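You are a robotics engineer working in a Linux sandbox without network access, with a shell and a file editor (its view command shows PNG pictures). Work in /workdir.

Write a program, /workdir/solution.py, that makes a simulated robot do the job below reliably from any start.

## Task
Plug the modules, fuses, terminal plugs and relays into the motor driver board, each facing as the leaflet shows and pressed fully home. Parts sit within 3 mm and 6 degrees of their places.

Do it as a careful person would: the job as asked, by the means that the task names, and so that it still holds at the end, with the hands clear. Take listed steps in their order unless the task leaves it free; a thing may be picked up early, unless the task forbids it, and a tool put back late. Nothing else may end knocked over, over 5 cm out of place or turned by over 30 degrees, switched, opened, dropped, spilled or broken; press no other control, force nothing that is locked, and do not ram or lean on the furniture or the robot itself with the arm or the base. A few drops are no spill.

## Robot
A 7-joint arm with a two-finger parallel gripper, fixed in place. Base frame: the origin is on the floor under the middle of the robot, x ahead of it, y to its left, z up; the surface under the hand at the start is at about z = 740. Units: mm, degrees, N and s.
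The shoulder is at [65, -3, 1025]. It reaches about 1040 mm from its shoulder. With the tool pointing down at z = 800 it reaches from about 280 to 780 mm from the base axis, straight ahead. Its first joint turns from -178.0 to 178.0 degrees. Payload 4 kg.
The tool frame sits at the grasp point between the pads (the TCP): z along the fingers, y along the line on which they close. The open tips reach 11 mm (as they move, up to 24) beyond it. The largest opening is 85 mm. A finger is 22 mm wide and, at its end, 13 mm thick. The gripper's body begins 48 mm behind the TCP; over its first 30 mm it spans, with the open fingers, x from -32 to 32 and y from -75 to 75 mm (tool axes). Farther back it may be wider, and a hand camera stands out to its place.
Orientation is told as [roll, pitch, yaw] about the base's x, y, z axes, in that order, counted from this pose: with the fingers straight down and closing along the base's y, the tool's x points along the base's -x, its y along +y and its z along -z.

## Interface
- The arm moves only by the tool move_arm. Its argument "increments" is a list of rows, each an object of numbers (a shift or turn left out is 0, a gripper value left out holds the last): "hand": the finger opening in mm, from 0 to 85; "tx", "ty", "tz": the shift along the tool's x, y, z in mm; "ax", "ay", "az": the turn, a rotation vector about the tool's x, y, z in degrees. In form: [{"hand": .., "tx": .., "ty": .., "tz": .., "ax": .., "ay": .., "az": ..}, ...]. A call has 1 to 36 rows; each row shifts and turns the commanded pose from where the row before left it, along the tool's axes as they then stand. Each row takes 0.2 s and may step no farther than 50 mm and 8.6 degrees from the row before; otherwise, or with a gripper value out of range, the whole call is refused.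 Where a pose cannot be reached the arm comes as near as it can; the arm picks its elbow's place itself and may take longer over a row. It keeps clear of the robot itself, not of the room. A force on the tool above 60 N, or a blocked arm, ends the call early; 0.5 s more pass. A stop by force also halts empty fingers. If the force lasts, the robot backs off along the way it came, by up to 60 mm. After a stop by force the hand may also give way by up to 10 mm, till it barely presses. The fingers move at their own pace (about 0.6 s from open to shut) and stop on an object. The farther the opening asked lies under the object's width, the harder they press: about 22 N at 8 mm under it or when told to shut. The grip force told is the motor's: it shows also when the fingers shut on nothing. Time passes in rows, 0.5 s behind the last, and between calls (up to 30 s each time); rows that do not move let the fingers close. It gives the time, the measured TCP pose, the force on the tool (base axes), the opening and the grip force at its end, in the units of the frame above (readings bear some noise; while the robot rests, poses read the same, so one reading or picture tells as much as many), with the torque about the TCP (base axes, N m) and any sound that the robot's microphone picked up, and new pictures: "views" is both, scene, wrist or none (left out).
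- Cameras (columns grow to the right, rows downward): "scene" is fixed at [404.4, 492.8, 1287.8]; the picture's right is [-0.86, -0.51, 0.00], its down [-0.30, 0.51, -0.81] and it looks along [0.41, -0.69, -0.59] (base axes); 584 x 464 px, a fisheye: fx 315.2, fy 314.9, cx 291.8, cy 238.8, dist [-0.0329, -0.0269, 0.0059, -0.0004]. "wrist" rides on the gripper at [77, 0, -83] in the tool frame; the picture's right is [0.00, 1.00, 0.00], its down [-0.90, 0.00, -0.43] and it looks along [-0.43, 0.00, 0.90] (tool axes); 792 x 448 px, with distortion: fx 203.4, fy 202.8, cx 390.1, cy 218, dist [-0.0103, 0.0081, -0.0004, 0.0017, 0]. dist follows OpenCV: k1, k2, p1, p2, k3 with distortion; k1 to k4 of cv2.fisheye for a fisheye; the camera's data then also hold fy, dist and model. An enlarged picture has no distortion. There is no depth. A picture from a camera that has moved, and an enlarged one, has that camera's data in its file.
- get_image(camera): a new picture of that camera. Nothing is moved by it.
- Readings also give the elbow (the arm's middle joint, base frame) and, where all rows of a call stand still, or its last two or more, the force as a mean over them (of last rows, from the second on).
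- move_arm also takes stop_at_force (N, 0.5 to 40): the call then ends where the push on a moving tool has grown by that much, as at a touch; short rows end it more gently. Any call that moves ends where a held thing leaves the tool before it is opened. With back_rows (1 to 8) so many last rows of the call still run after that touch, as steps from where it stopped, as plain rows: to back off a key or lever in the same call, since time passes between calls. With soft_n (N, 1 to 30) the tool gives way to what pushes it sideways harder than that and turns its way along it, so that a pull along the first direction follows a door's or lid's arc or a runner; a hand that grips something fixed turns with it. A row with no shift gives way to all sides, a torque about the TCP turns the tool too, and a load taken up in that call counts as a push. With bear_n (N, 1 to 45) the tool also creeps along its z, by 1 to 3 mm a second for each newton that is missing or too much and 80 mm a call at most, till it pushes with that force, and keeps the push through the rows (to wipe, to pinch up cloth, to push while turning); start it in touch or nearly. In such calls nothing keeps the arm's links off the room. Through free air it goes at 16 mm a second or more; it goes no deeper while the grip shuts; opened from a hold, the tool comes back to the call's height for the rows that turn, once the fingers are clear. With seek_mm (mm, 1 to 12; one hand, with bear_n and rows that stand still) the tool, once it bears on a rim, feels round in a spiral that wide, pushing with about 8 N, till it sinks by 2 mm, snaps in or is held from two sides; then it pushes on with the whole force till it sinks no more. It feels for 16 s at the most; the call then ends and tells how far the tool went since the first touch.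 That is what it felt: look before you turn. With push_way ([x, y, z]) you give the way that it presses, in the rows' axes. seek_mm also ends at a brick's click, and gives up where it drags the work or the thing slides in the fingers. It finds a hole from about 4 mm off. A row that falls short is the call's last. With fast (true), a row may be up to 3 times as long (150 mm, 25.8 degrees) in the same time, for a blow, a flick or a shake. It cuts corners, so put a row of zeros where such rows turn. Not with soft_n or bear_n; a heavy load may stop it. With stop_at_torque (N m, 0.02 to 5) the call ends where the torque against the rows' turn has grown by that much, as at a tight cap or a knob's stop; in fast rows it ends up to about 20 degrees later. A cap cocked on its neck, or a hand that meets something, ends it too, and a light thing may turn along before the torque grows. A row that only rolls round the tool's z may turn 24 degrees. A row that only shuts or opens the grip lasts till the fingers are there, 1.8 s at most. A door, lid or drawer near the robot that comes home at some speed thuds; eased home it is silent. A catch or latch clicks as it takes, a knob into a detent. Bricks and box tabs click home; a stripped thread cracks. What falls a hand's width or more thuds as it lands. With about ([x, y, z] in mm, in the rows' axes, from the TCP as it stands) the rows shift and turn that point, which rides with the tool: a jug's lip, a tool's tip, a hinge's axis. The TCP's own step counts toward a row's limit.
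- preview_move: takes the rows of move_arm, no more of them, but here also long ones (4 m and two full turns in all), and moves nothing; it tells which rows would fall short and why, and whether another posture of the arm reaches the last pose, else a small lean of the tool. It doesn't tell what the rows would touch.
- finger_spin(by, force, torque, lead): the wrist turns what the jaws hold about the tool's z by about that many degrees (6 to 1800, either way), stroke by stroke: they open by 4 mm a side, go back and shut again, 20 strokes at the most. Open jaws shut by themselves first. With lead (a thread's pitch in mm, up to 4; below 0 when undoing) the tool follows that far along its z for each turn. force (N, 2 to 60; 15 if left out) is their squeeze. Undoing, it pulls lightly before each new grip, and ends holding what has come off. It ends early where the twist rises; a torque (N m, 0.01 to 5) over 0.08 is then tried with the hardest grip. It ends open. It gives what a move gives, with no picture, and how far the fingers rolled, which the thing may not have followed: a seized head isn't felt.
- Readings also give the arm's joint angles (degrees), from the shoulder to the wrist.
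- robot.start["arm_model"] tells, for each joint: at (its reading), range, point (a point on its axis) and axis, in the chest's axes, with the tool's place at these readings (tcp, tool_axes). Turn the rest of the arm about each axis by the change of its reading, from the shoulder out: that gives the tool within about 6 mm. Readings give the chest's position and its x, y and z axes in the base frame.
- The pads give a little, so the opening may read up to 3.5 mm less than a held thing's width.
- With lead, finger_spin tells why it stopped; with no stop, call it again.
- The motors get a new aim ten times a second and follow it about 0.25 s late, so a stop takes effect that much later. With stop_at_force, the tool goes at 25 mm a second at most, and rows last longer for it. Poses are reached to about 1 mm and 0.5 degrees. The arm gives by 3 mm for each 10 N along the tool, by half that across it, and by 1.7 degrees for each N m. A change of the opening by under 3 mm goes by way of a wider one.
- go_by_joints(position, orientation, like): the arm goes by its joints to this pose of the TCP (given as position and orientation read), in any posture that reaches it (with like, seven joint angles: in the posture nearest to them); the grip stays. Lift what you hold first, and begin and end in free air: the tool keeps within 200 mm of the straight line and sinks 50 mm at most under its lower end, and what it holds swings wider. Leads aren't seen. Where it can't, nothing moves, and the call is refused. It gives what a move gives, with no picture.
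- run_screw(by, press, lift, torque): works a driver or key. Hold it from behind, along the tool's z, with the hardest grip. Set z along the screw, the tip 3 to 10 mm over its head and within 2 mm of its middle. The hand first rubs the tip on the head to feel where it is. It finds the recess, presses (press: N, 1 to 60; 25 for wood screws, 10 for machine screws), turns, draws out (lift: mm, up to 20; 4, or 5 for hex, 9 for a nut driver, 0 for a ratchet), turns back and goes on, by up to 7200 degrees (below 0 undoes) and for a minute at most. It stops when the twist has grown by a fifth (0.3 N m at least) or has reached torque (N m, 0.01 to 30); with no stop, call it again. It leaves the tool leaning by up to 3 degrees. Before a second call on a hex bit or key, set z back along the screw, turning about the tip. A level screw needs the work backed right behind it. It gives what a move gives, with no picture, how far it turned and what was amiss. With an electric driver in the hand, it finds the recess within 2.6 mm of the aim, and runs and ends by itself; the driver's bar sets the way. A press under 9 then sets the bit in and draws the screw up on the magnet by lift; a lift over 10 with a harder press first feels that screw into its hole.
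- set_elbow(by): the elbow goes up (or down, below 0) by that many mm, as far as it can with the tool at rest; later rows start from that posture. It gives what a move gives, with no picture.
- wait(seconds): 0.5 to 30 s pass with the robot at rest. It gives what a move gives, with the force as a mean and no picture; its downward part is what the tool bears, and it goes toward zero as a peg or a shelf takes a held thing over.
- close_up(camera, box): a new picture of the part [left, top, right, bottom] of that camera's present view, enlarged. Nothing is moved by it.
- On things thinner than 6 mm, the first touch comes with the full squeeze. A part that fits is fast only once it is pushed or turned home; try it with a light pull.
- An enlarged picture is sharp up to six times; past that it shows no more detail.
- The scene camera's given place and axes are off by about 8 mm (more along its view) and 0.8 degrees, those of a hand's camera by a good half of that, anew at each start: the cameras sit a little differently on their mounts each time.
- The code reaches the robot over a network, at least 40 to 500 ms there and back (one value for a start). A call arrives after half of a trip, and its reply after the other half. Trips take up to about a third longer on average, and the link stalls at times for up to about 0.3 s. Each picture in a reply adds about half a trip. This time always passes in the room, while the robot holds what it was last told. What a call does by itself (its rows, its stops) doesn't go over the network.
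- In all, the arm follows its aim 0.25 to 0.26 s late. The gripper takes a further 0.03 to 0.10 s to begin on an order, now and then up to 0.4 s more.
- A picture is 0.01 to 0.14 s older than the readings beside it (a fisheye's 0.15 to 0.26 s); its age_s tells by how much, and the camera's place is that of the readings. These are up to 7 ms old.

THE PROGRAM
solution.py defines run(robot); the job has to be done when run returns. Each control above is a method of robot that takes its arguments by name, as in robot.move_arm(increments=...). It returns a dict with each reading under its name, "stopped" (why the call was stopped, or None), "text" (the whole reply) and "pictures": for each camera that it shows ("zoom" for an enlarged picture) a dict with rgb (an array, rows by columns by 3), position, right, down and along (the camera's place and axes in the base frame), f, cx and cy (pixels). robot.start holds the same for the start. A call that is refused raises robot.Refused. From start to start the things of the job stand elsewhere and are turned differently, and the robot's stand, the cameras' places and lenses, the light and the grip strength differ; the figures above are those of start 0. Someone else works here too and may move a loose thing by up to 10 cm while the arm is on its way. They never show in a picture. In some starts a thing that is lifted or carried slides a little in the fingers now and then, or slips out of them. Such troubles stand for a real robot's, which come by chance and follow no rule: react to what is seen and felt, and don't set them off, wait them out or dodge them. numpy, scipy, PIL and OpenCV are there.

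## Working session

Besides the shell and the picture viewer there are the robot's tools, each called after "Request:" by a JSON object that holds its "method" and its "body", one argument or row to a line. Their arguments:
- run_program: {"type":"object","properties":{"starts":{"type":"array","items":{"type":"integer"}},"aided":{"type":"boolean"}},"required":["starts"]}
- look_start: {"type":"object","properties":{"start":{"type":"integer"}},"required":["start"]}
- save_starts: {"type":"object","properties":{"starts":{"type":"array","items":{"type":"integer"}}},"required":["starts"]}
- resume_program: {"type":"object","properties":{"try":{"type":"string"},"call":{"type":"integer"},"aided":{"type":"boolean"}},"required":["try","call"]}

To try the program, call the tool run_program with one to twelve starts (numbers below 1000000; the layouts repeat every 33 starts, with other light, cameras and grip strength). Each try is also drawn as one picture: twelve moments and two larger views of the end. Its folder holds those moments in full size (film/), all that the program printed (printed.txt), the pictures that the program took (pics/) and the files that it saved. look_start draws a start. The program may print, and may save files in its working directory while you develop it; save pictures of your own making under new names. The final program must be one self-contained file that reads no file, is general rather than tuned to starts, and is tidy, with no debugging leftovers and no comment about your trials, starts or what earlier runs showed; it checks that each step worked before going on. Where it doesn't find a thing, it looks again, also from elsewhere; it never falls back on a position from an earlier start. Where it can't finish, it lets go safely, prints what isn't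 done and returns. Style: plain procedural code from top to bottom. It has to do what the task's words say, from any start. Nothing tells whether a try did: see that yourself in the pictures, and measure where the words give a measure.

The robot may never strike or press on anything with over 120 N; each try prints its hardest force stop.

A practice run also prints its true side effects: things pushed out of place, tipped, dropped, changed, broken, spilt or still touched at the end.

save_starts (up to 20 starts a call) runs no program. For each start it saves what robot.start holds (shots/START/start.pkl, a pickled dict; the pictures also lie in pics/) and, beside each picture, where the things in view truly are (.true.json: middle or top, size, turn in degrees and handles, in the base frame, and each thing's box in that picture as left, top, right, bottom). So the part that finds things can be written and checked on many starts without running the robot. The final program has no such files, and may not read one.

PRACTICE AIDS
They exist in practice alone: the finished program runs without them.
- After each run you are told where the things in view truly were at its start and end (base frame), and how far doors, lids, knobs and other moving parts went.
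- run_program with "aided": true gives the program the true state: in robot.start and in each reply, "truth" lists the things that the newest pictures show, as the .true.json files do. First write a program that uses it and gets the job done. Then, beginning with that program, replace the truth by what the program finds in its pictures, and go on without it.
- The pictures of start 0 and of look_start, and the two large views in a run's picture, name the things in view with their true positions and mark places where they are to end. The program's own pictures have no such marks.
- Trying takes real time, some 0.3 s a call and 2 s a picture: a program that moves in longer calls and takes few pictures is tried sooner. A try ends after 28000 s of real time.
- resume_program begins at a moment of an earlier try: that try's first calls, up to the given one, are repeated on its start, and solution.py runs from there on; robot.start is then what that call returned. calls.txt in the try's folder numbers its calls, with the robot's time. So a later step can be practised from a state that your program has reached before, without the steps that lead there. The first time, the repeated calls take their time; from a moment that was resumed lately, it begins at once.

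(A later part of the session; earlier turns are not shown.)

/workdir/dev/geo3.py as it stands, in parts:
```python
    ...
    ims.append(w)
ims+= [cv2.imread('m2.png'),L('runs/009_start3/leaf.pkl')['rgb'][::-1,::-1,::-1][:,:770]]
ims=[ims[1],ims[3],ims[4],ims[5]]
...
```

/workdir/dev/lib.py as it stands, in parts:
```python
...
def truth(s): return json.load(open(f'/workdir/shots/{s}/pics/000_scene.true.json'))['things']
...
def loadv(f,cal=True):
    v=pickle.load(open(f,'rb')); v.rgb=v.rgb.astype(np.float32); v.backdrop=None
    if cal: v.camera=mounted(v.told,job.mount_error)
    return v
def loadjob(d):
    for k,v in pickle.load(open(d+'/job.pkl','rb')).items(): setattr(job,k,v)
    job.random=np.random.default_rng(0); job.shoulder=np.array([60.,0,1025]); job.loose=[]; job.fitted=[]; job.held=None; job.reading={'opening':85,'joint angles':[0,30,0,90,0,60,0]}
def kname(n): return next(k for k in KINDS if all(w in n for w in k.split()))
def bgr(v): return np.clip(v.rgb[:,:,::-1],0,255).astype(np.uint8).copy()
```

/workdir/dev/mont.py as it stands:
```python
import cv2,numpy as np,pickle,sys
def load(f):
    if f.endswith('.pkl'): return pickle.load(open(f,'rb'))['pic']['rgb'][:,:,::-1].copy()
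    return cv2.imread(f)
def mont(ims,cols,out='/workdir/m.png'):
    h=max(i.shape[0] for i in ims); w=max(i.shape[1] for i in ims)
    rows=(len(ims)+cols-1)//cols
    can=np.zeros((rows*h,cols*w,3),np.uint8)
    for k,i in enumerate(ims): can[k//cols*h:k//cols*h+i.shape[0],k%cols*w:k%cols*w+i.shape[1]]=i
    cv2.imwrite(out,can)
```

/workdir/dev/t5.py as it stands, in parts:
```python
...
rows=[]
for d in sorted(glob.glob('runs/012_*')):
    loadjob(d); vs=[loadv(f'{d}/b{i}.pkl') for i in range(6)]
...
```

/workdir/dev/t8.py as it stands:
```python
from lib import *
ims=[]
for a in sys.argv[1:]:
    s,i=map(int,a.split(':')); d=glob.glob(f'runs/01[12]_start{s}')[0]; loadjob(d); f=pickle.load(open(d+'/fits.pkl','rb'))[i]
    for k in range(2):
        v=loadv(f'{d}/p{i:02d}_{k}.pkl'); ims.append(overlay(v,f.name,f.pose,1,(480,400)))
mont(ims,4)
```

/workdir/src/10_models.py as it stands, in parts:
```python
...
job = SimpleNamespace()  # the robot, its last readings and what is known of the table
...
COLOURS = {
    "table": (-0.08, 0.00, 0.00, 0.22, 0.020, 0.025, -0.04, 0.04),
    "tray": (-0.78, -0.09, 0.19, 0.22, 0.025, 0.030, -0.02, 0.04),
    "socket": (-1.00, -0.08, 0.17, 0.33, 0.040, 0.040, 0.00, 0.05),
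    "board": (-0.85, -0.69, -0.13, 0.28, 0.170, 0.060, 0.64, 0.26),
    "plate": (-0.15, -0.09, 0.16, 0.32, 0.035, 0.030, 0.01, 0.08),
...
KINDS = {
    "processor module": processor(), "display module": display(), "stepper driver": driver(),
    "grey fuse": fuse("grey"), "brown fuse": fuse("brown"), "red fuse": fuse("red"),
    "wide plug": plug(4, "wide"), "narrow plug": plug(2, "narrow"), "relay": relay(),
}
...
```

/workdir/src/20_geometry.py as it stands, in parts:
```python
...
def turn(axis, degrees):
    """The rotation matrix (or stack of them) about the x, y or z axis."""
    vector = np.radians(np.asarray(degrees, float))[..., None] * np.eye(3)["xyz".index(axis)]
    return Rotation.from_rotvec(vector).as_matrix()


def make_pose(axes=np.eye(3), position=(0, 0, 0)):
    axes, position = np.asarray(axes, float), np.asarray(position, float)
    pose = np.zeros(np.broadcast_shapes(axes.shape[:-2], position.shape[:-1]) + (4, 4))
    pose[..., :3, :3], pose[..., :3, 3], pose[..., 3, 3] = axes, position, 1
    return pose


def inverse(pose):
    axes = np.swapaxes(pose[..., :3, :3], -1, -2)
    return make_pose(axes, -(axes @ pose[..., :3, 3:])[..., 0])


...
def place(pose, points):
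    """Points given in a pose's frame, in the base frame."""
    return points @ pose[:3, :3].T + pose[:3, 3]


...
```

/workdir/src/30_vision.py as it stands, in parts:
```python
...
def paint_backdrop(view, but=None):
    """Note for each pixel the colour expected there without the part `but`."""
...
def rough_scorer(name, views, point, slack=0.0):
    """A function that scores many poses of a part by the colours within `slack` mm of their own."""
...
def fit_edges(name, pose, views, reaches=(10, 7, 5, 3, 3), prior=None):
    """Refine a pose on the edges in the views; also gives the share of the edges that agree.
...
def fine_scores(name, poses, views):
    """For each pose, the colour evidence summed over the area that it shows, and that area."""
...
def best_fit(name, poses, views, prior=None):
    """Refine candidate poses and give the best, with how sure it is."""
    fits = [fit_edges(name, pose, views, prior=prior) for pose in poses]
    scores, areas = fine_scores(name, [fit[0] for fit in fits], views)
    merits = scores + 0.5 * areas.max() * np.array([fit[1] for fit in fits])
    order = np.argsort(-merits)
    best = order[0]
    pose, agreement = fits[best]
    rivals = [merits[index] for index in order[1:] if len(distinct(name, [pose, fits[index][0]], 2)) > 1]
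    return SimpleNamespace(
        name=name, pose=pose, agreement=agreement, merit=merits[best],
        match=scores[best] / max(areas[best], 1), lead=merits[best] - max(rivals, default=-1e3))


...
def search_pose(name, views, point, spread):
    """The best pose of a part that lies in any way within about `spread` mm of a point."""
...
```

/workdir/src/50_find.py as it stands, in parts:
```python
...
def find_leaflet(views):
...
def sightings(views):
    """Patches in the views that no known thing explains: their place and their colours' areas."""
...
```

View /workdir/m.png

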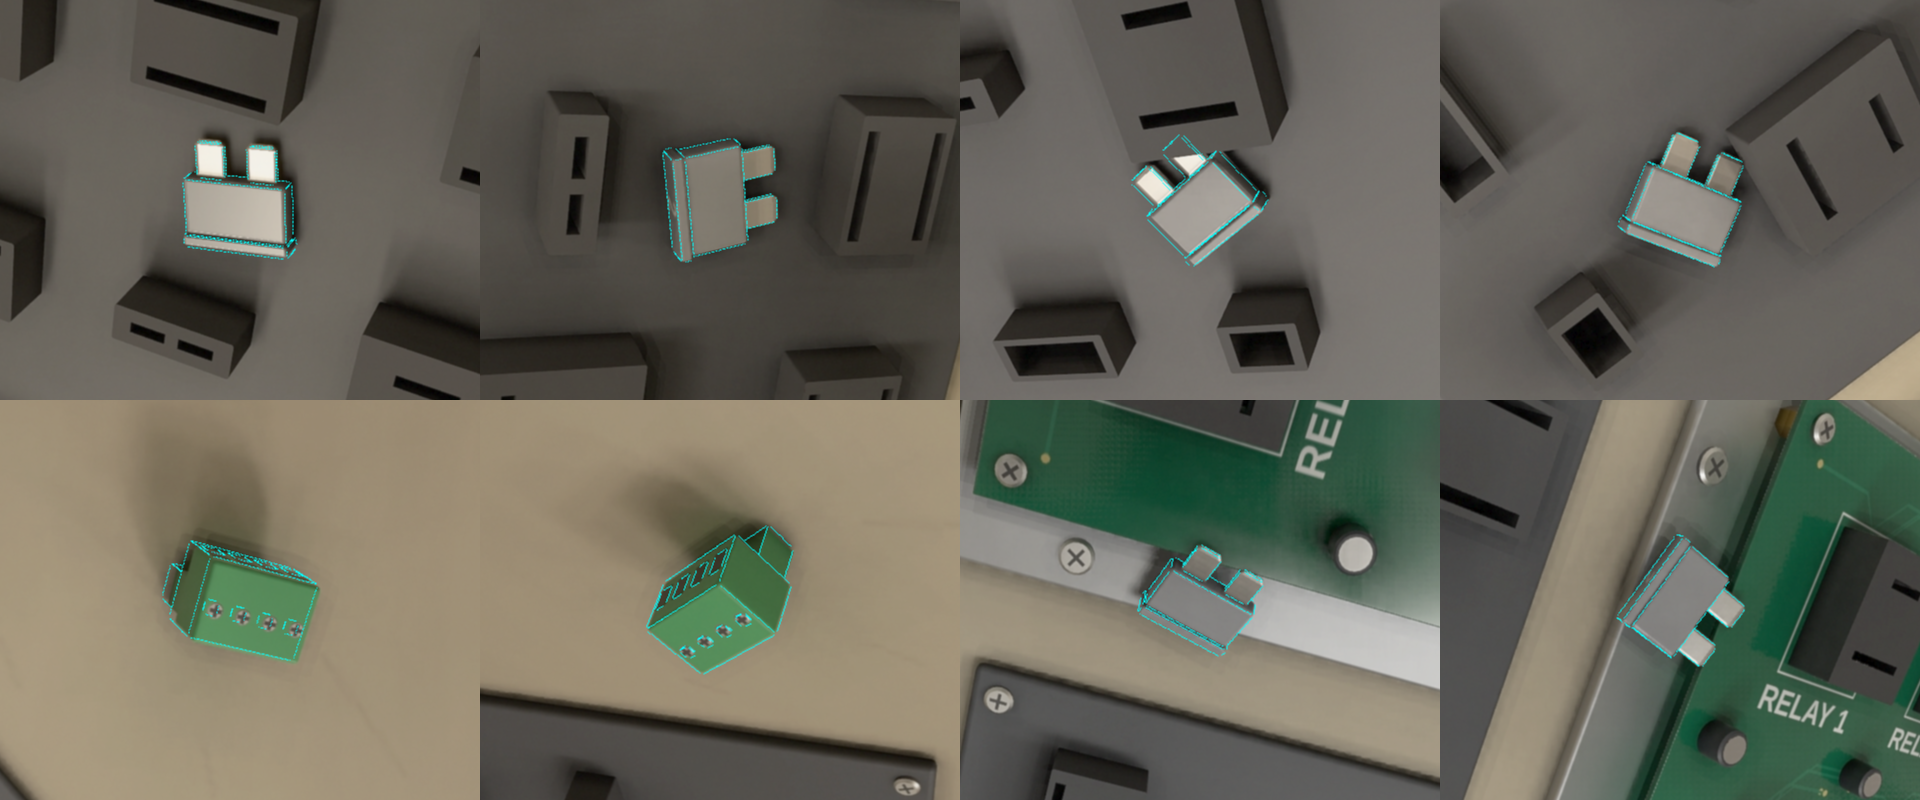

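```bash
cd /workdir; export OMP_NUM_THREADS=1; python3 dev/t8.py 1:2 17:0 ; cat > dev/t9.py <<'E'
from lib import *
import collections
A=collections.defaultdict(list)
for d in sorted(glob.glob('runs/01[12]_*')):
    for i,f in pickle.load(open(d+'/fits.pkl','rb')).items(): A[f.name].append((f.agreement,f.match,f.lead,f.merit))
for k,v in A.items(): print(k,len(v),'min',np.min(v,0),'p15',np.percentile(v,15,axis=0),'med',np.median(v,0))
E
python3 dev/t9.py
```

```text
relay 42 min [   0.35    1.74   68.44 2454.3 ] p15 [   0.61    2.38  559.79 3257.42] med [   0.71    2.63  911.29 3564.62]
stepper driver 39 min [  0.58   1.88 119.83 803.34] p15 [  0.69   2.2  182.94 924.05] med [   0.78    2.39  232.86 1019.28]
wide plug 41 min [  0.59   1.66 142.66 839.85] p15 [   0.71    2.44  186.18 1177.23] med [   0.78    2.65  229.99 1308.17]
display module 14 min [   0.62    0.83    0.04 1213.44] p15 [   0.65    1.42    0.15 1976.36] med [   0.75    2.14  114.4  2488.47]
processor module 14 min [   0.61    2.24   32.36 1948.63] p15 [   0.67    2.3   380.18 1993.27] med [   0.85    2.45  433.63 2256.25]
narrow plug 12 min [  0.55   2.38  99.92 680.1 ] p15 [  0.67   2.45 117.96 698.9 ] med [  0.81   2.54 152.68 784.2 ]
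red fuse 14 min [  0.54   2.27 172.99 747.99] p15 [  0.66   2.53 231.39 824.32] med [  0.71   2.7  304.43 913.11]
brown fuse 14 min [  0.57   1.31  57.04 501.95] p15 [  0.62   1.56 169.01 556.76] med [  0.7    2.64 297.48 842.89]
grey fuse 13 min [  0.54   0.85 120.14 384.41] p15 [  0.63   2.15 139.86 685.01] med [  0.73   2.35 194.14 788.23]
```

View /workdir/m.png

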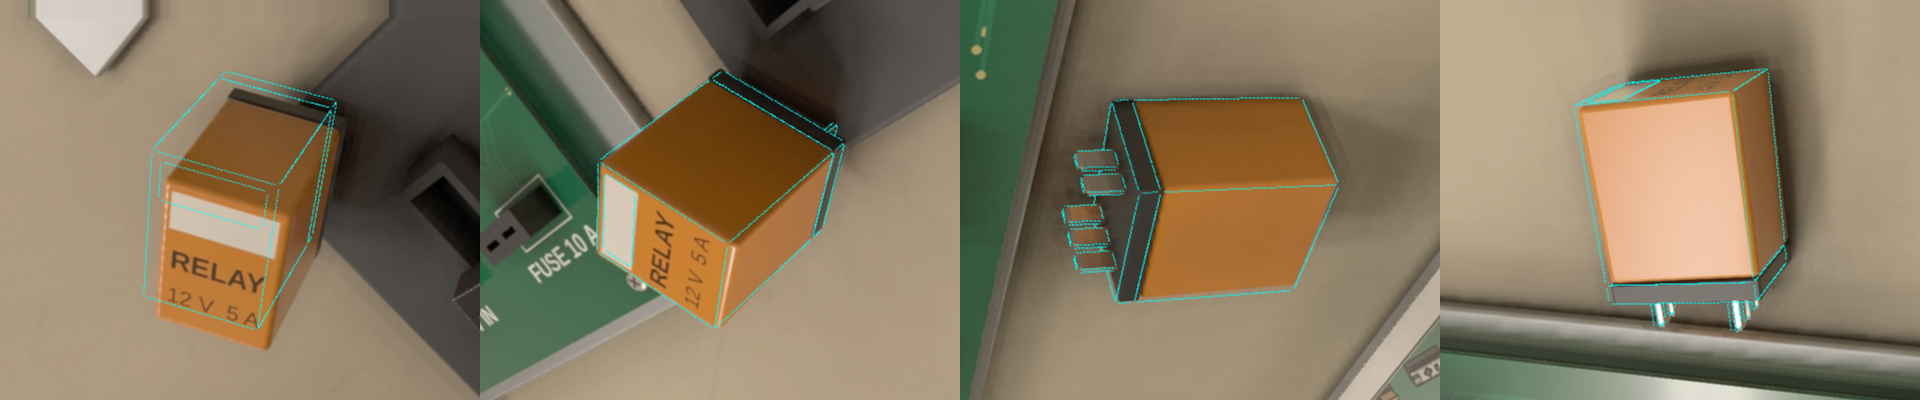

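```bash
cd /workdir; export OMP_NUM_THREADS=1; cat > dev/t9.py <<'E'
from lib import *
d='runs/012_start1'; loadjob(d); T=[t for t in truth(1) if t['name']!='leaflet']; t=T[2]; name='relay'; kind=KINDS[name]
vs=[loadv(f'{d}/p02_{k}.pkl') for k in range(2)]
for v in vs: paint_backdrop(v)
c=np.array(t['centre'],float); R=turn('z',t['yaw']); P=make_pose(R,c-R@kind.middle); print(t)
P,a=fit_edges(name,P,vs); print(a,place(P,kind.middle))
F=pickle.load(open(d+'/fits.pkl','rb'))[2].pose
for sl in (0,1,2): print(sl,rough_scorer(name,vs,c,sl)(np.array([P,F])))
print(fine_scores(name,[P,F],vs))
bf=best_fit
def best_fit(name,poses,views,prior=None):
    print([ (place(p,kind.middle)-c).round(1).tolist() for p in poses],rough_scorer(name,vs,c)(np.array(poses))); return bf(name,poses,views,prior)
for k in range(6):
    f=search_pose(name,vs,c+job.random.normal(size=3)*3,5); print(place(f.pose,kind.middle)-c,f.agreement)
E
python3 dev/t9.py
```

```text
{'name': 'plug-in relay', 'centre': [538.0, -66.0, 765.0], 'size': [22.0, 28.0, 42.0], 'yaw': -56.0, 'tilt': 0, 'foot_top_z': [744.0, 786.0], 'box': [473, 225, 487, 241]}
0.8275862068965517 [537.94 -66.11 764.71]
0 [1987.82 2024.71]
1 [2351.17 2332.15]
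2 [2464.19 2441.71]
(array([2224.73, 2128.1 ]), array([1261.48, 1237.76]))
[-0.06 -0.12 -0.22] 0.8246913580246914
[-0.41  3.1  -3.13] 0.3491271820448878
[-0.06 -0.12 -0.22] 0.8271604938271605
[-0.06 -0.12 -0.22] 0.8222222222222222
[-0.06 -0.11 -0.22] 0.817283950617284
[ 0.05  1.22 -0.19] 0.3292079207920792
```

```bash
cd /workdir; export OMP_NUM_THREADS=1; python3 - <<'E'
p='src/30_vision.py'; s=open(p).read()
s=s.replace('''    fits = [fit_edges(name, pose, views, prior=prior) for pose in poses]
''','''    fits = [fit_edges(name, pose, views, prior=prior) for pose in poses]
    fits += [fit_edges(name, pose, views, (26, 18, 12, 7, 5, 3, 3), prior)
             for pose, agreement in fits[:3] if agreement < 0.6]
''')
open(p,'w').write(s)
E
python3 dev/t9.py | tail -6
cat > dev/t2.py <<'E'
from lib import *
for d in sorted(glob.glob('runs/012_*')):
    s=int(d.split('start')[1]); loadjob(d); T=[t for t in truth(s) if t['name']!='leaflet']
    vs=[loadv(f) for f in sorted(glob.glob(d+'/s?.pkl'))]; job.leaflet=find_leaflet(vs)
    sp=sightings(vs); got=set(); print('start',s,len(sp)); real=[]; false=[]
    for p in sp:
        dd=[np.linalg.norm(p.point[:2]-t['centre'][:2]) for t in T]; i=np.argmin(dd); a={list(COLOURS)[c]:int(a) for c,a in p.areas.items() if a>5}
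        if dd[i]<22 and i not in got: got.add(i); real.append(f"{kname(T[i]['name'])[:6]}{a}{len(p.points)}d{dd[i]:.0f}")
        else: false.append(f"{place(inverse(job.board),p.point)[:2].round().astype(int).tolist()}{a}{len(p.points)}")
    if len(sys.argv)>1: print('  real',' '.join(real).replace("'",''))
    print('  false',' '.join(false).replace("'",'')); print('  missed',[(t['name'],t['centre']) for i,t in enumerate(T) if i not in got])
E
python3 dev/t2.py 1 | cut -c1-1100
```

```text
[-0.06 -0.12 -0.22] 0.8222222222222222
[-0.06 -0.12 -0.22] 0.8271604938271605
[-0.06 -0.12 -0.22] 0.8222222222222222
[-0.06 -0.12 -0.22] 0.8222222222222222
[-0.06 -0.12 -0.22] 0.8222222222222222
[-0.06 -0.12 -0.22] 0.8222222222222222
start 1 27
  real relay{white: 78, orange: 1069, brown: 725}2d9 relay{black: 228, white: 75, orange: 952, brown: 639}4d10 relay{white: 81, orange: 994, brown: 838}2d9 proces{black: 76, white: 783, red: 25, grey: 506}2d1 displa{black: 392, white: 164, grey: 522}4d4 wide p{green: 479}4d2 steppe{black: 100, grey: 23, purple: 384}4d4 steppe{black: 92, white: 18, grey: 40, purple: 339}3d2 wide p{green: 421}3d0 brown {white: 6, orange: 201, brown: 268}4d4 steppe{black: 81, white: 17, red: 6, grey: 34, purple: 403}3d2 red fu{white: 100, brown: 30, red: 281, grey: 77}3d4 wide p{black: 17, green: 370}2d1 grey f{black: 5, white: 37, grey: 284}3d2 narrow{green: 245}3d2
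  false [20, -25]{black: 8, white: 176, grey: 266}1 [238, -11]{black: 35}1 [-355, -82]{white: 31, grey: 74}2 [-181, -81]{white: 9, grey: 36}3 [338, -80]{white: 7, grey: 24}2 [-180, 77]{white: 7, grey: 44}4 [339, 78]{grey: 30}4 [-358, 77]{grey: 41}2 [191, 79]{grey: 11}2 [-107, -60]{black: 10}1 [310, 81]{black: 5}1 [47, -5]{grey: 5}1
  missed []
start 10 25
  real relay{white: 84, orange: 1029, brown: 864}4d2 relay{white: 74, orange: 1078, brown: 754}2d10 relay{white: 87, orange: 835, brown: 760}2d2 displa{black: 945, grey: 786}5d2 proces{black: 66, white: 653, red: 34, grey: 585}5d1 wide p{black: 7, green: 434}3d0 steppe{black: 93, white: 29, red: 10, grey: 41, purple: 395}4d0 brown {black: 35, white: 36, orange: 165, brown: 250, grey: 50}2d2 wide p{black: 8, green: 428}2d3 wide p{black: 8, green: 491}4d2 steppe{black: 63, white: 21, red: 16, grey: 28, purple: 316}4d1 steppe{black: 55, grey: 18, purple: 344}3d1 red fu{white: 39, brown: 15, red: 255, grey: 31}2d1 narrow{green: 226}3d1
  false [-100, 129]{black: 183, white: 315, grey: 315}4 [-137, -44]{white: 10, grey: 100}1 [-355, -80]{white: 27, grey: 63}2 [-106, -61]{black: 12, grey: 7}1 [-59, -57]{black: 23, grey: 8}1 [339, 78]{white: 5, grey: 25}4 [-8, -57]{black: 17}1 [-180, -81]{white: 6, grey: 27}2 [192, 78]{white: 5, grey: 24}3 [-358, 78]{grey: 27}2 [193, -81]{grey: 9}1
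  missed []
start 11 23
  real relay{white: 81, orange: 674, brown: 742}3d5 relay{black: 121, white: 96, orange: 698, brown: 628, red: 5}5d5 relay{white: 72, orange: 709, brown: 719}2d2 displa{black: 401, white: 338, grey: 546}3d2 proces{black: 106, white: 708, red: 24, grey: 354}3d2 wide p{black: 25, green: 492}4d1 wide p{black: 43, green: 420}4d0 wide p{green: 486}2d2 red fu{black: 7, white: 54, red: 346, grey: 49, purple: 10}5d4 brown {white: 14, orange: 180, brown: 235}3d4 steppe{black: 74, grey: 5, purple: 281}3d3 steppe{black: 45, white: 20, grey: 27, purple: 309}3d1 steppe{black: 58, white: 12, grey: 27, purple: 330}2d2 narrow{black: 12, white: 11, grey: 27, green: 289}7d9 grey f{grey: 14}2d5
  false [-64, -30]{black: 29, white: 178, grey: 240}1 [-180, -80]{white: 8, grey: 15}2 [191, -78]{white: 11, grey: 15}1 [338, 78]{grey: 26}2 [339, -80]{grey: 20}3 [-180, 78]{grey: 8}1 [-359, 78]{grey: 14}1 [192, 76]{}1
  missed []
start 12 40
  real relay{white: 49, orange: 516, brown: 473}2d4 relay{black: 22, white: 81, orange: 913, brown: 778}5d3 relay{black: 45, white: 8, orange: 601, brown: 276, red: 8, grey: 19}1d6 displa{black: 868, grey: 717}4d1 proces{black: 28, white: 816, brown: 15, red: 20, grey: 408}2d0 grey f{black: 112, white: 148, grey: 321}4d1 steppe{black: 75, white: 13, grey: 26, purple: 361}3d1 steppe{black: 96, white: 7, grey: 32, purple: 347}5d1 steppe{black: 76, white: 24, grey: 34, purple: 334}3d0 wide p{green: 412}3d0 wide p{black: 7, green: 390}3d5 brown {orange: 175, brown: 243}4d5 wide p{black: 16, green: 805}5d2 red fu{white: 33, orange: 10, brown: 33, red: 274}2d3 narrow{green: 205}2d1
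  false [-208, -88]{black: 20, white: 134, orange: 569, brown: 661, grey: 196}1 [-355, -374]{white: 916}1 [235, 184]{black: 16, white: 360, grey: 28}1 [89, -127]{white: 9, orange: 330, brown: 155}1 [-20, 31]{black: 13, white: 123, grey: 234}1 [-357, -66]{white: 52, grey: 95}4 [184, 222]{black: 121, white: 25, orange: 41, brown: 82, grey: 63}6 [237, 224]{black: 65, grey: 26}2 [212, 214]{black: 121, white: 54, orange: 13, brown: 28, grey: 72}5 [146, 223]{black: 58, orange: 30, brown: 59, grey: 19}4 [117, 224]{black: 27, orange: 15, brown: 29, grey: 8}2 [172, 200]{black: 68, grey: 27, green: 56}6 [144, 198]{black: 21, grey: 9, green: 59}4 [-358, 78]{white: 10, grey: 49}3 [-180, 78]{grey: 37}5 [338, -80]{grey: 43}2 [190, -80]{grey: 44}2 [-108, -58]{black: 13}1 [-359, 53]{white: 6, grey: 9}1 [200, 231]{black: 11}1 [338, 79]{black: 7, grey: 33}4 [190, 78]{grey: 39}5 [-359, -2]{white: 8, grey: 9}2 [-251, -74]{black: 8}1 [200, 19]{black: 7}1
  missed []
start 14 25
  real relay{black: 123, white: 122, orange: 764, brown: 666, red: 10, grey: 28}4d7 relay{white: 87, orange: 787, brown: 753}2d3 proces{black: 79, white: 681, red: 28, grey: 521}3d1 relay{white: 167, orange: 494, brown: 518, grey: 60}2d1 displa{black: 266, white: 199, grey: 351}4d1 grey f{black: 109, white: 273, grey: 266}2d1 wide p{green: 476}5d3 wide p{black: 15, green: 452}3d3 wide p{black: 5, green: 406}3d2 steppe{black: 62, brown: 35, grey: 27, purple: 243}4d4 brown {white: 18, orange: 174, brown: 224, grey: 13}3d4 steppe{black: 69, red: 5, grey: 17, purple: 307}2d0 red fu{black: 25, white: 41, brown: 11, red: 282, grey: 54}5d8
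  false [-75, -22]{black: 56, white: 348, grey: 563}1 [70, -374]{black: 423, white: 1027, grey: 250}1 [-318, 206]{black: 42, white: 7, red: 6, grey: 12, purple: 343}3 [-314, 170]{green: 246}3 [-326, -82]{white: 24, grey: 40}1 [135, -9]{black: 32, grey: 15}1 [-180, -80]{white: 7, grey: 29}2 [-358, -82]{white: 6, grey: 25}2 [339, -79]{white: 8, grey: 26}2 [-359, 77]{grey: 36}2 [337, 79]{black: 6, grey: 23}2 [190, 78]{grey: 19}4
  missed []
start 16 27
  real relay{black: 180, white: 6, orange: 1024, brown: 584, grey: 40}4d7 relay{white: 99, orange: 780, brown: 902}3d5 relay{white: 81, orange: 861, brown: 714}3d5 displa{black: 906, grey: 713}4d8 proces{black: 64, white: 703, red: 25, grey: 483}2d1 grey f{black: 128, white: 189, grey: 184}3d8 wide p{black: 30, green: 454}4d2 steppe{black: 59, white: 11, grey: 26, purple: 400}3d2 wide p{green: 408}4d2 brown {white: 17, orange: 182, brown: 243, grey: 5}2d3 steppe{black: 120, grey: 15, purple: 204}3d3 wide p{black: 20, green: 364}2d1 steppe{black: 49, brown: 67, grey: 12, purple: 233}2d3 red fu{brown: 10, red: 264}3d4 narrow{black: 6, green: 173}2d0
  false [-444, -376]{white: 1685, grey: 630}1 [-110, 33]{black: 9, white: 229, grey: 351}1 [-59, 49]{grey: 75}2 [-358, 78]{white: 8, grey: 29}3 [-181, 79]{white: 5, grey: 27}3 [-180, -80]{white: 6, grey: 17}1 [-359, -81]{white: 7, grey: 29}2 [337, -80]{grey: 37}3 [190, 79]{grey: 26}3 [191, -80]{grey: 19}1 [338, 79]{black: 6, grey: 30}2 [-359, 36]{}1
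  missed []
start 17 28
  real relay{black: 404, white: 80, orange: 850, brown: 554, grey: 7}4d5 relay{black: 168, white: 13, orange: 1096, brown: 468, grey: 95}3d4 relay{white: 100, orange: 927, brown: 807}2d3 displa{black: 896, grey: 741}3d2 proces{black: 103, white: 653, red: 34, grey: 498}3d1 wide p{black: 24, green: 562}3d2 wide p{black: 7, green: 494}3d1 brown {black: 37, white: 18, orange: 170, brown: 261}5d4 wide p{black: 11, green: 448}3d2 steppe{black: 40, white: 9, red: 10, grey: 13, purple: 390}2d2 steppe{black: 51, white: 5, grey: 12, purple: 329}2d0 red fu{white: 38, brown: 10, red: 262, grey: 20}2d3 grey f{white: 14, grey: 249}4d2 narrow{green: 226}3d1
  false [67, -26]{black: 29, white: 63, grey: 134}1 [-135, -63]{white: 34, grey: 123}1 [-395, -194]{black: 67, white: 18, red: 26, grey: 24, purple: 282}2 [183, -293]{black: 95, grey: 69}1 [53, 9]{grey: 54}1 [-107, -60]{black: 20, grey: 13}1 [293, -25]{black: 21}1 [-358, -80]{white: 14, grey: 43}2 [277, -68]{black: 24}1 [-180, -81]{grey: 23}3 [-179, 79]{white: 6, grey: 12}1 [339, 78]{black: 9, grey: 21}5 [192, 78]{grey: 12}2 [-358, 78]{grey: 23}2
  missed []
start 19 29
  real relay{black: 15, white: 59, orange: 556, brown: 450, purple: 82}2d9 relay{black: 157, orange: 1184, brown: 466, grey: 15}3d5 relay{black: 46, white: 118, orange: 635, brown: 687, red: 23, grey: 8}3d2 displa{black: 911, grey: 703}2d3 proces{black: 94, white: 821, brown: 5, red: 36, grey: 384}3d5 grey f{black: 198, white: 282, grey: 277}3d3 steppe{black: 60, white: 16, grey: 26, purple: 367}4d0 wide p{green: 440}2d2 wide p{black: 6, green: 410}2d2 wide p{black: 22, green: 581}3d1 steppe{black: 53, white: 11, grey: 26, purple: 328}2d2 brown {white: 14, orange: 164, brown: 211, grey: 8}2d5 red fu{white: 31, brown: 10, red: 266, grey: 12}3d3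 steppe{black: 35, brown: 11, grey: 7, purple: 130}2d1 narrow{green: 202}2d1
  false [-26, 128]{white: 25, orange: 334, brown: 281}1 [-127, -17]{white: 94, grey: 172}1 [41, -25]{black: 16, grey: 10}1 [-181, -82]{white: 7, grey: 15}1 [272, 206]{white: 51}2 [190, -81]{white: 5, grey: 24}2 [-63, -290]{black: 28}1 [-360, -81]{white: 7, grey: 29}3 [-182, 78]{white: 5, grey: 27}3 [336, -80]{black: 6, grey: 39}2 [190, 78]{grey: 12}1 [-192, -27]{black: 9}1 [-359, 78]{grey: 20}2 [337, 78]{black: 12, grey: 22}2
  missed []
start 2 31
  real relay{white: 77, orange: 854, brown: 679}3d4 relay{black: 29, white: 65, orange: 754, brown: 604}4d2 displa{black: 419, white: 338, grey: 695}4d4 relay{white: 38, orange: 715, brown: 714}3d3 proces{black: 59, white: 703, red: 21, grey: 409}2d2 grey f{black: 136, white: 272, grey: 254}3d6 steppe{black: 51, white: 20, red: 9, grey: 28, purple: 355}4d1 steppe{black: 86, white: 10, grey: 27, purple: 339}3d2 wide p{green: 457}3d1 brown {white: 13, orange: 193, brown: 257, grey: 7}5d0 steppe{black: 91, white: 29, red: 5, grey: 70, purple: 260}2d1 red fu{black: 11, white: 31, red: 334, grey: 49, purple: 8}4d4 wide p{black: 16, green: 377}3d1 wide p{black: 8, green: 343}2d1 narrow{green: 247}4d0
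  false [-394, -375]{white: 1304, grey: 331}1 [-68, 28]{black: 21, white: 289, grey: 417}1 [196, 185]{white: 112}1 [-362, -33]{white: 8, grey: 17}1 [-358, -81]{white: 13, grey: 51}3 [-180, -80]{white: 10, grey: 29}1 [-358, 77]{white: 14, grey: 58}4 [-180, 78]{white: 6, grey: 29}4 [-136, -85]{white: 7, grey: 9}1 [191, 80]{grey: 10}1 [192, -80]{grey: 19}1 [338, -79]{grey: 34}3 [338, 79]{grey: 18}2 [-299, -84]{white: 5, grey: 5}1 [-106, -57]{black: 11}1 [146, 187]{white: 25}1
  missed []
start 5 25
  real relay{black: 94, white: 96, orange: 654, brown: 626, red: 23, grey: 15}4d5 relay{white: 87, orange: 981, brown: 814}2d7 proces{black: 75, white: 745, brown: 5, red: 26, grey: 505}2d1 displa{black: 147, white: 459, grey: 574}3d1 relay{white: 94, orange: 516, brown: 521}1d6 grey f{black: 118, white: 273, grey: 276}3d0 brown {black: 13, white: 51, orange: 193, brown: 259, grey: 56}2d1 steppe{black: 62, white: 34, red: 10, grey: 58, purple: 368}4d5 wide p{black: 13, green: 456}5d2 steppe{black: 61, white: 17, grey: 32, purple: 341}3d0 wide p{black: 20, green: 529}3d1 red fu{white: 61, brown: 19, red: 261, grey: 44}2d1 wide p{black: 11, green: 343}2d0 steppe{black: 116, white: 5, grey: 20, purple: 225}3d7 narrow{green: 223}2d1
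  false [-24, 25]{black: 14, white: 274, grey: 414}1 [-184, -81]{white: 20, grey: 42}1 [-359, 78]{white: 8, grey: 44}2 [-180, 78]{grey: 27}4 [-245, -83]{white: 8, grey: 9}1 [-108, -57]{black: 15}1 [190, 44]{black: 9}1 [338, 79]{grey: 22}3 [191, 79]{grey: 23}3 [192, -80]{grey: 16}1
  missed []
start 7 28
  real relay{white: 88, orange: 767, brown: 645}4d3 relay{white: 86, orange: 786, brown: 594}2d4 proces{black: 93, white: 773, red: 24, grey: 587}3d6 relay{white: 45, orange: 556, brown: 384}4d1 displa{black: 217, white: 384, grey: 542}2d1 brown {black: 50, white: 45, orange: 203, brown: 291, grey: 92}3d2 grey f{black: 180, white: 312, grey: 296}2d4 wide p{black: 13, green: 552}5d1 wide p{black: 26, green: 495}3d1 wide p{black: 44, green: 407}4d2 steppe{black: 69, white: 23, red: 6, grey: 37, purple: 353}4d2 steppe{black: 73, white: 5, brown: 104, red: 5, grey: 17, purple: 226}2d3 steppe{black: 69, brown: 34, grey: 21, purple: 248}3d3 narrow{black: 13, green: 293}4d3 red fu{white: 9, orange: 5, brown: 17, red: 270}3d5
  false [-109, 25]{white: 225, grey: 285}1 [-43, 93]{black: 23}1 [-358, 78]{white: 6, grey: 24}3 [-359, -81]{white: 5, grey: 30}2 [-180, 79]{grey: 21}3 [191, -82]{white: 6, grey: 19}1 [-180, -80]{white: 6, grey: 10}1 [-38, 44]{black: 17}2 [191, 77]{grey: 18}2 [199, -7]{black: 10}1 [-67, 33]{grey: 7}1 [339, 79]{grey: 14}1 [308, 83]{black: 13}1
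  missed []
start 9 28
  real relay{black: 354, white: 108, orange: 983, brown: 675, red: 15}2d8 relay{white: 108, orange: 762, brown: 757, grey: 34}2d3 relay{white: 80, orange: 799, brown: 768}2d3 displa{black: 290, white: 454, grey: 604}3d2 proces{white: 669, grey: 590}3d1 grey f{black: 187, white: 266, grey: 314}6d9 steppe{black: 64, grey: 13, purple: 451}4d2 wide p{black: 17, green: 528}5d2 wide p{black: 9, green: 444}5d1 steppe{black: 68, white: 13, grey: 21, purple: 369}4d1 brown {white: 20, orange: 211, brown: 282, grey: 10}5d4 red fu{white: 140, brown: 13, red: 222, grey: 58}2d1 steppe{black: 51, white: 8, red: 6, grey: 15, purple: 320}2d1 wide p{black: 14, green: 340}2d1 narrow{green: 217}3d1
  false [25, 34]{white: 248, grey: 372}1 [-305, -372]{white: 971, grey: 221}1 [-318, -82]{white: 34, grey: 70}2 [-358, -79]{white: 14, grey: 47}2 [-59, -57]{black: 19, grey: 6}1 [-180, -81]{white: 12, grey: 58}2 [-358, 78]{white: 10, grey: 43}2 [191, -80]{white: 5, grey: 40}2 [340, -81]{grey: 26}1 [338, 79]{black: 6, grey: 34}4 [192, 78]{grey: 23}3 [-109, -57]{black: 19}1 [-7, -57]{black: 9}1
  missed []
```

```bash
cd /workdir; export OMP_NUM_THREADS=1; cat > dev/t3.py <<'E'
from lib import *
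ims=[]; yaw=lambda p: np.degrees(np.arctan2(p[1,0],p[0,0]))
for d in sorted(glob.glob('runs/012_*')):
    s=int(d.split('start')[1]); loadjob(d); t=[t for t in truth(s) if t['name']=='leaflet'][0]
    vs=[loadv(f) for f in sorted(glob.glob(d+'/s?.pkl'))]; out=[]
    for k in range(4):
        job.leaflet=find_leaflet(vs); out.append(np.r_[(place(job.leaflet,np.array([0,96.5,0]))-t['centre'])[:2],yaw(job.leaflet)-t['yaw']].round().astype(int).tolist())
    print(s,t['centre'],t['yaw'],job.board[:2,3],out)
    if s==12:
        for v in vs:
            paint_backdrop(v); im=bgr(v); e=cv2.morphologyEx(v.backdrop,cv2.MORPH_GRADIENT,np.ones((2,2)))>0; im[e]=(255,255,0); ims.append(im)
mont(ims[:6],2)
E
python3 dev/t3.py
```

```text
Traceback (most recent call last):
  File "/workdir/dev/t3.py", line 4, in <module>
    s=int(d.split('start')[1]); loadjob(d); t=[t for t in truth(s) if t['name']=='leaflet'][0]
                                              ~~~~~~~~~~~~~~~~~~~~~~~~~~~~~~~~~~~~~~~~~~~~~^^^
IndexError: list index out of range
```

View /workdir/m.png

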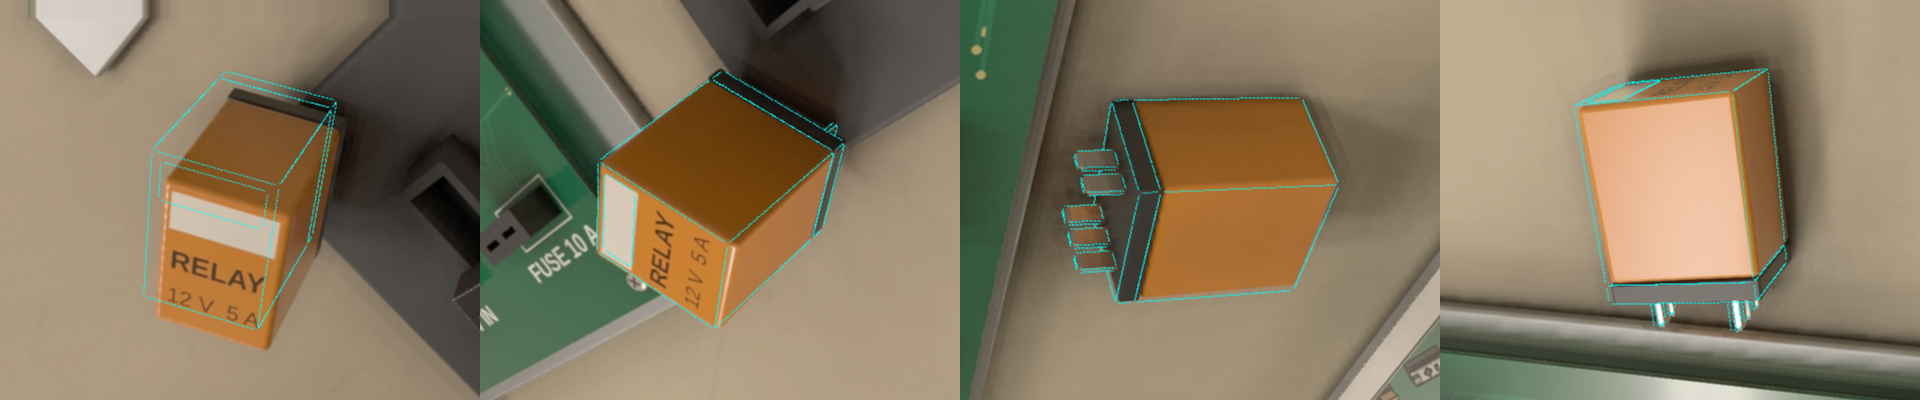

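```bash
cd /workdir; export OMP_NUM_THREADS=1; sed -i "s/t=\[t for t in truth(s) if t\['name'\]=='leaflet'\]\[0\]/t=([t for t in truth(s) if t['name']=='leaflet']+[dict(centre=[0,0,0],yaw=0)])[0]/" dev/t3.py; python3 dev/t3.py
```

```text
1 [0, 0, 0] 0 [614.29 124.42] [[874, 31, -84], [874, 32, -84], [874, 32, -84], [874, 32, -84]]
10 [0, 0, 0] 0 [564.43 174.92] [[870, 220, -84], [870, 219, -84], [870, 220, -84], [870, 220, -84]]
11 [0, 0, 0] 0 [615.44  24.26] [[870, -5, -84], [869, -5, -85], [870, -5, -84], [870, -5, -85]]
12 [0, 0, 0] 0 [564.91  74.46] [[923, 30, -89], [846, 26, -92], [845, 26, -92], [845, 26, -92]]
14 [0, 0, 0] 0 [615.2   24.15] [[915, 87, -79], [915, 85, -79], [915, 85, -79], [915, 87, -79]]
16 [844.0, -41.0, 873.0] -90.0 [564.35 -25.22] [[3, -2, 1], [3, -1, 1], [2, -2, 1], [2, -2, 1]]
17 [0, 0, 0] 0 [614.79 174.11] [[904, 61, -91], [903, 61, -91], [904, 61, -91], [903, 61, -91]]
19 [0, 0, 0] 0 [614.23 -75.55] [[900, -151, -83], [900, -151, -83], [900, -151, -83], [900, -151, -83]]
2 [0, 0, 0] 0 [564.26  24.5 ] [[858, -2, -92], [857, -2, -93], [858, -2, -93], [858, -2, -92]]
5 [0, 0, 0] 0 [564.22  74.98] [[868, 28, -96], [868, 29, -97], [868, 28, -96], [868, 28, -97]]
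7 [0, 0, 0] 0 [564.82 -24.33] [[850, -41, -86], [850, -42, -86], [850, -41, -86], [850, -41, -86]]
9 [862.0, 160.0, 873.0] -80.0 [564.25 125.08] [[3, 1, 1], [3, 1, 1], [3, 1, 1], [3, 1, 1]]
```

View /workdir/m.png

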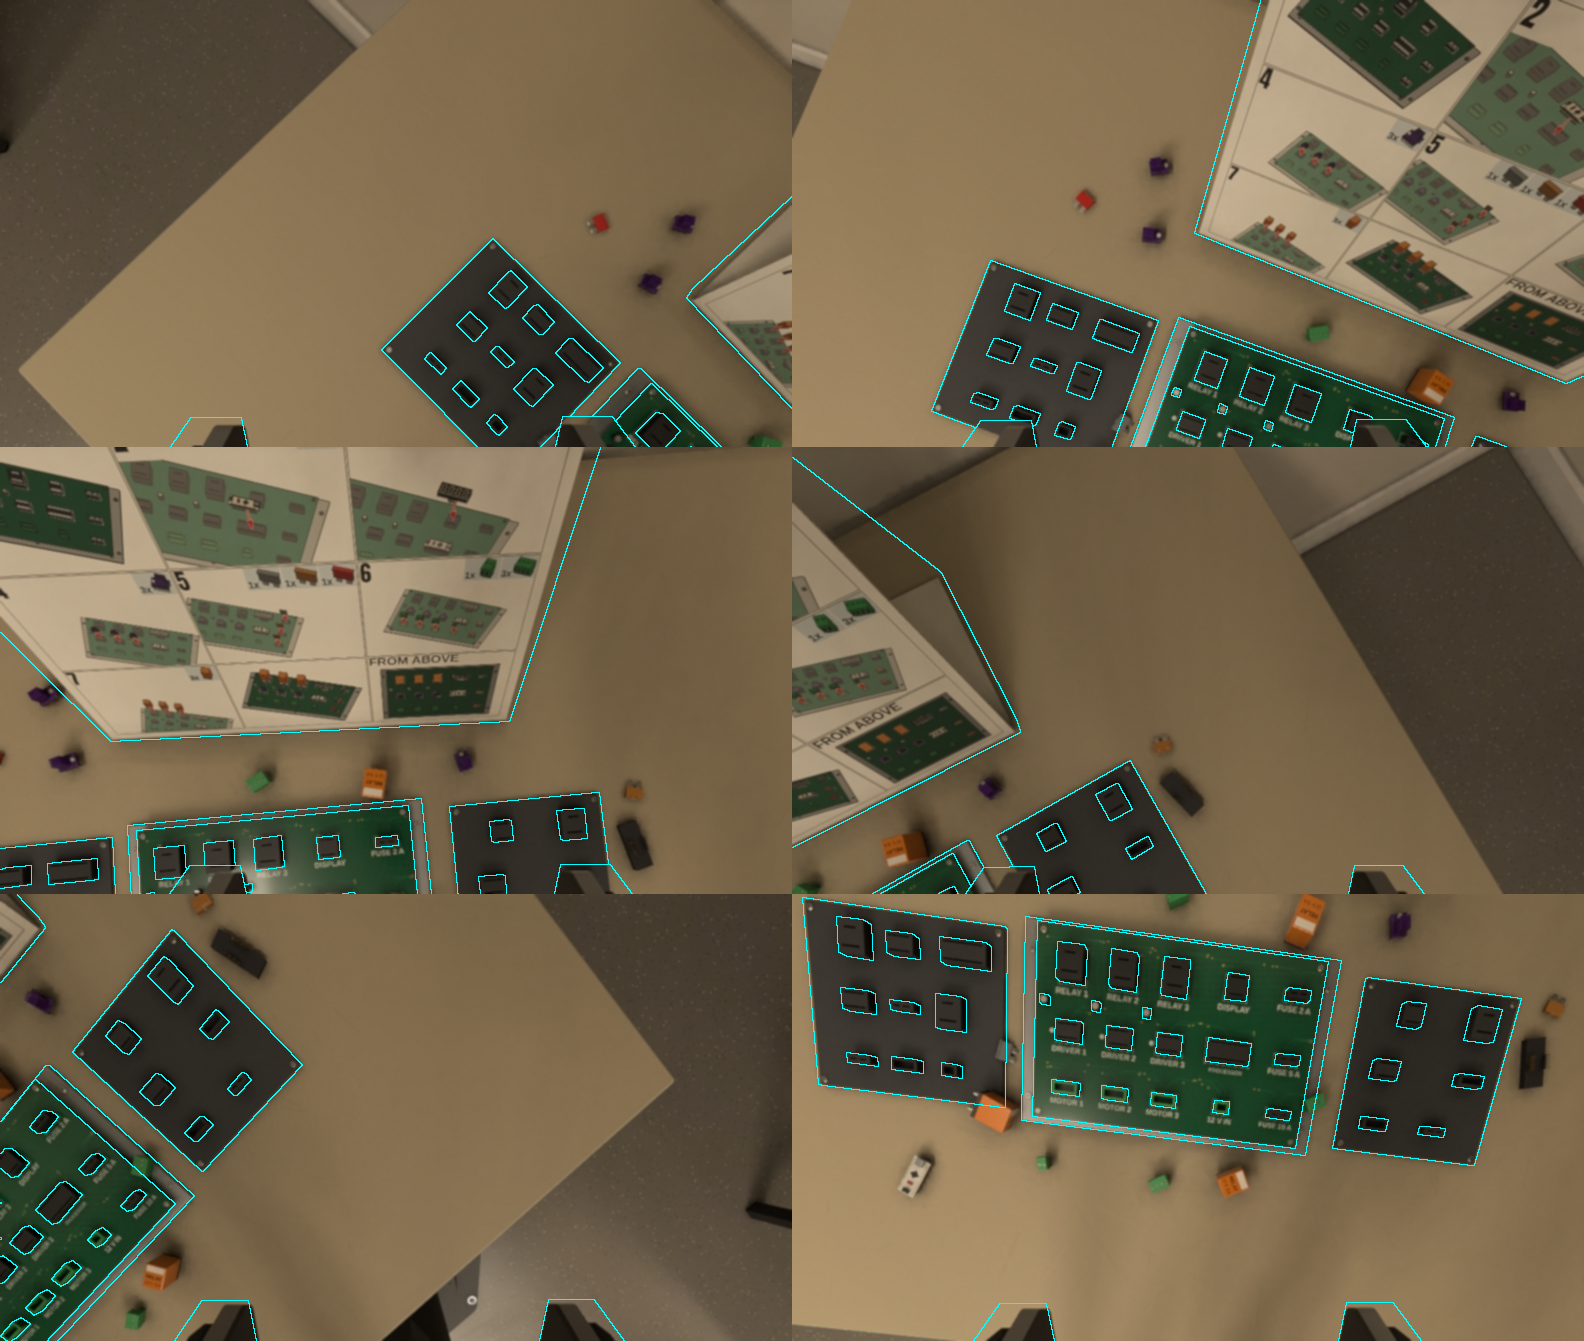

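```bash
cd /workdir; export OMP_NUM_THREADS=1; cat > dev/t4.py <<'E'
from lib import *
ims=[]
for d in sorted(glob.glob('runs/012_*')):
    loadjob(d)
    try: v=loadv(d+'/leaf.pkl')
    except Exception as e: print(d,e); continue
    im=bgr(v)[40:420,96:696].copy(); cv2.putText(im,d[-7:],(5,20),0,.7,(0,0,255),2); ims.append(im)
mont(ims,3)
E
python3 dev/t4.py
```

```text
(no output)
```

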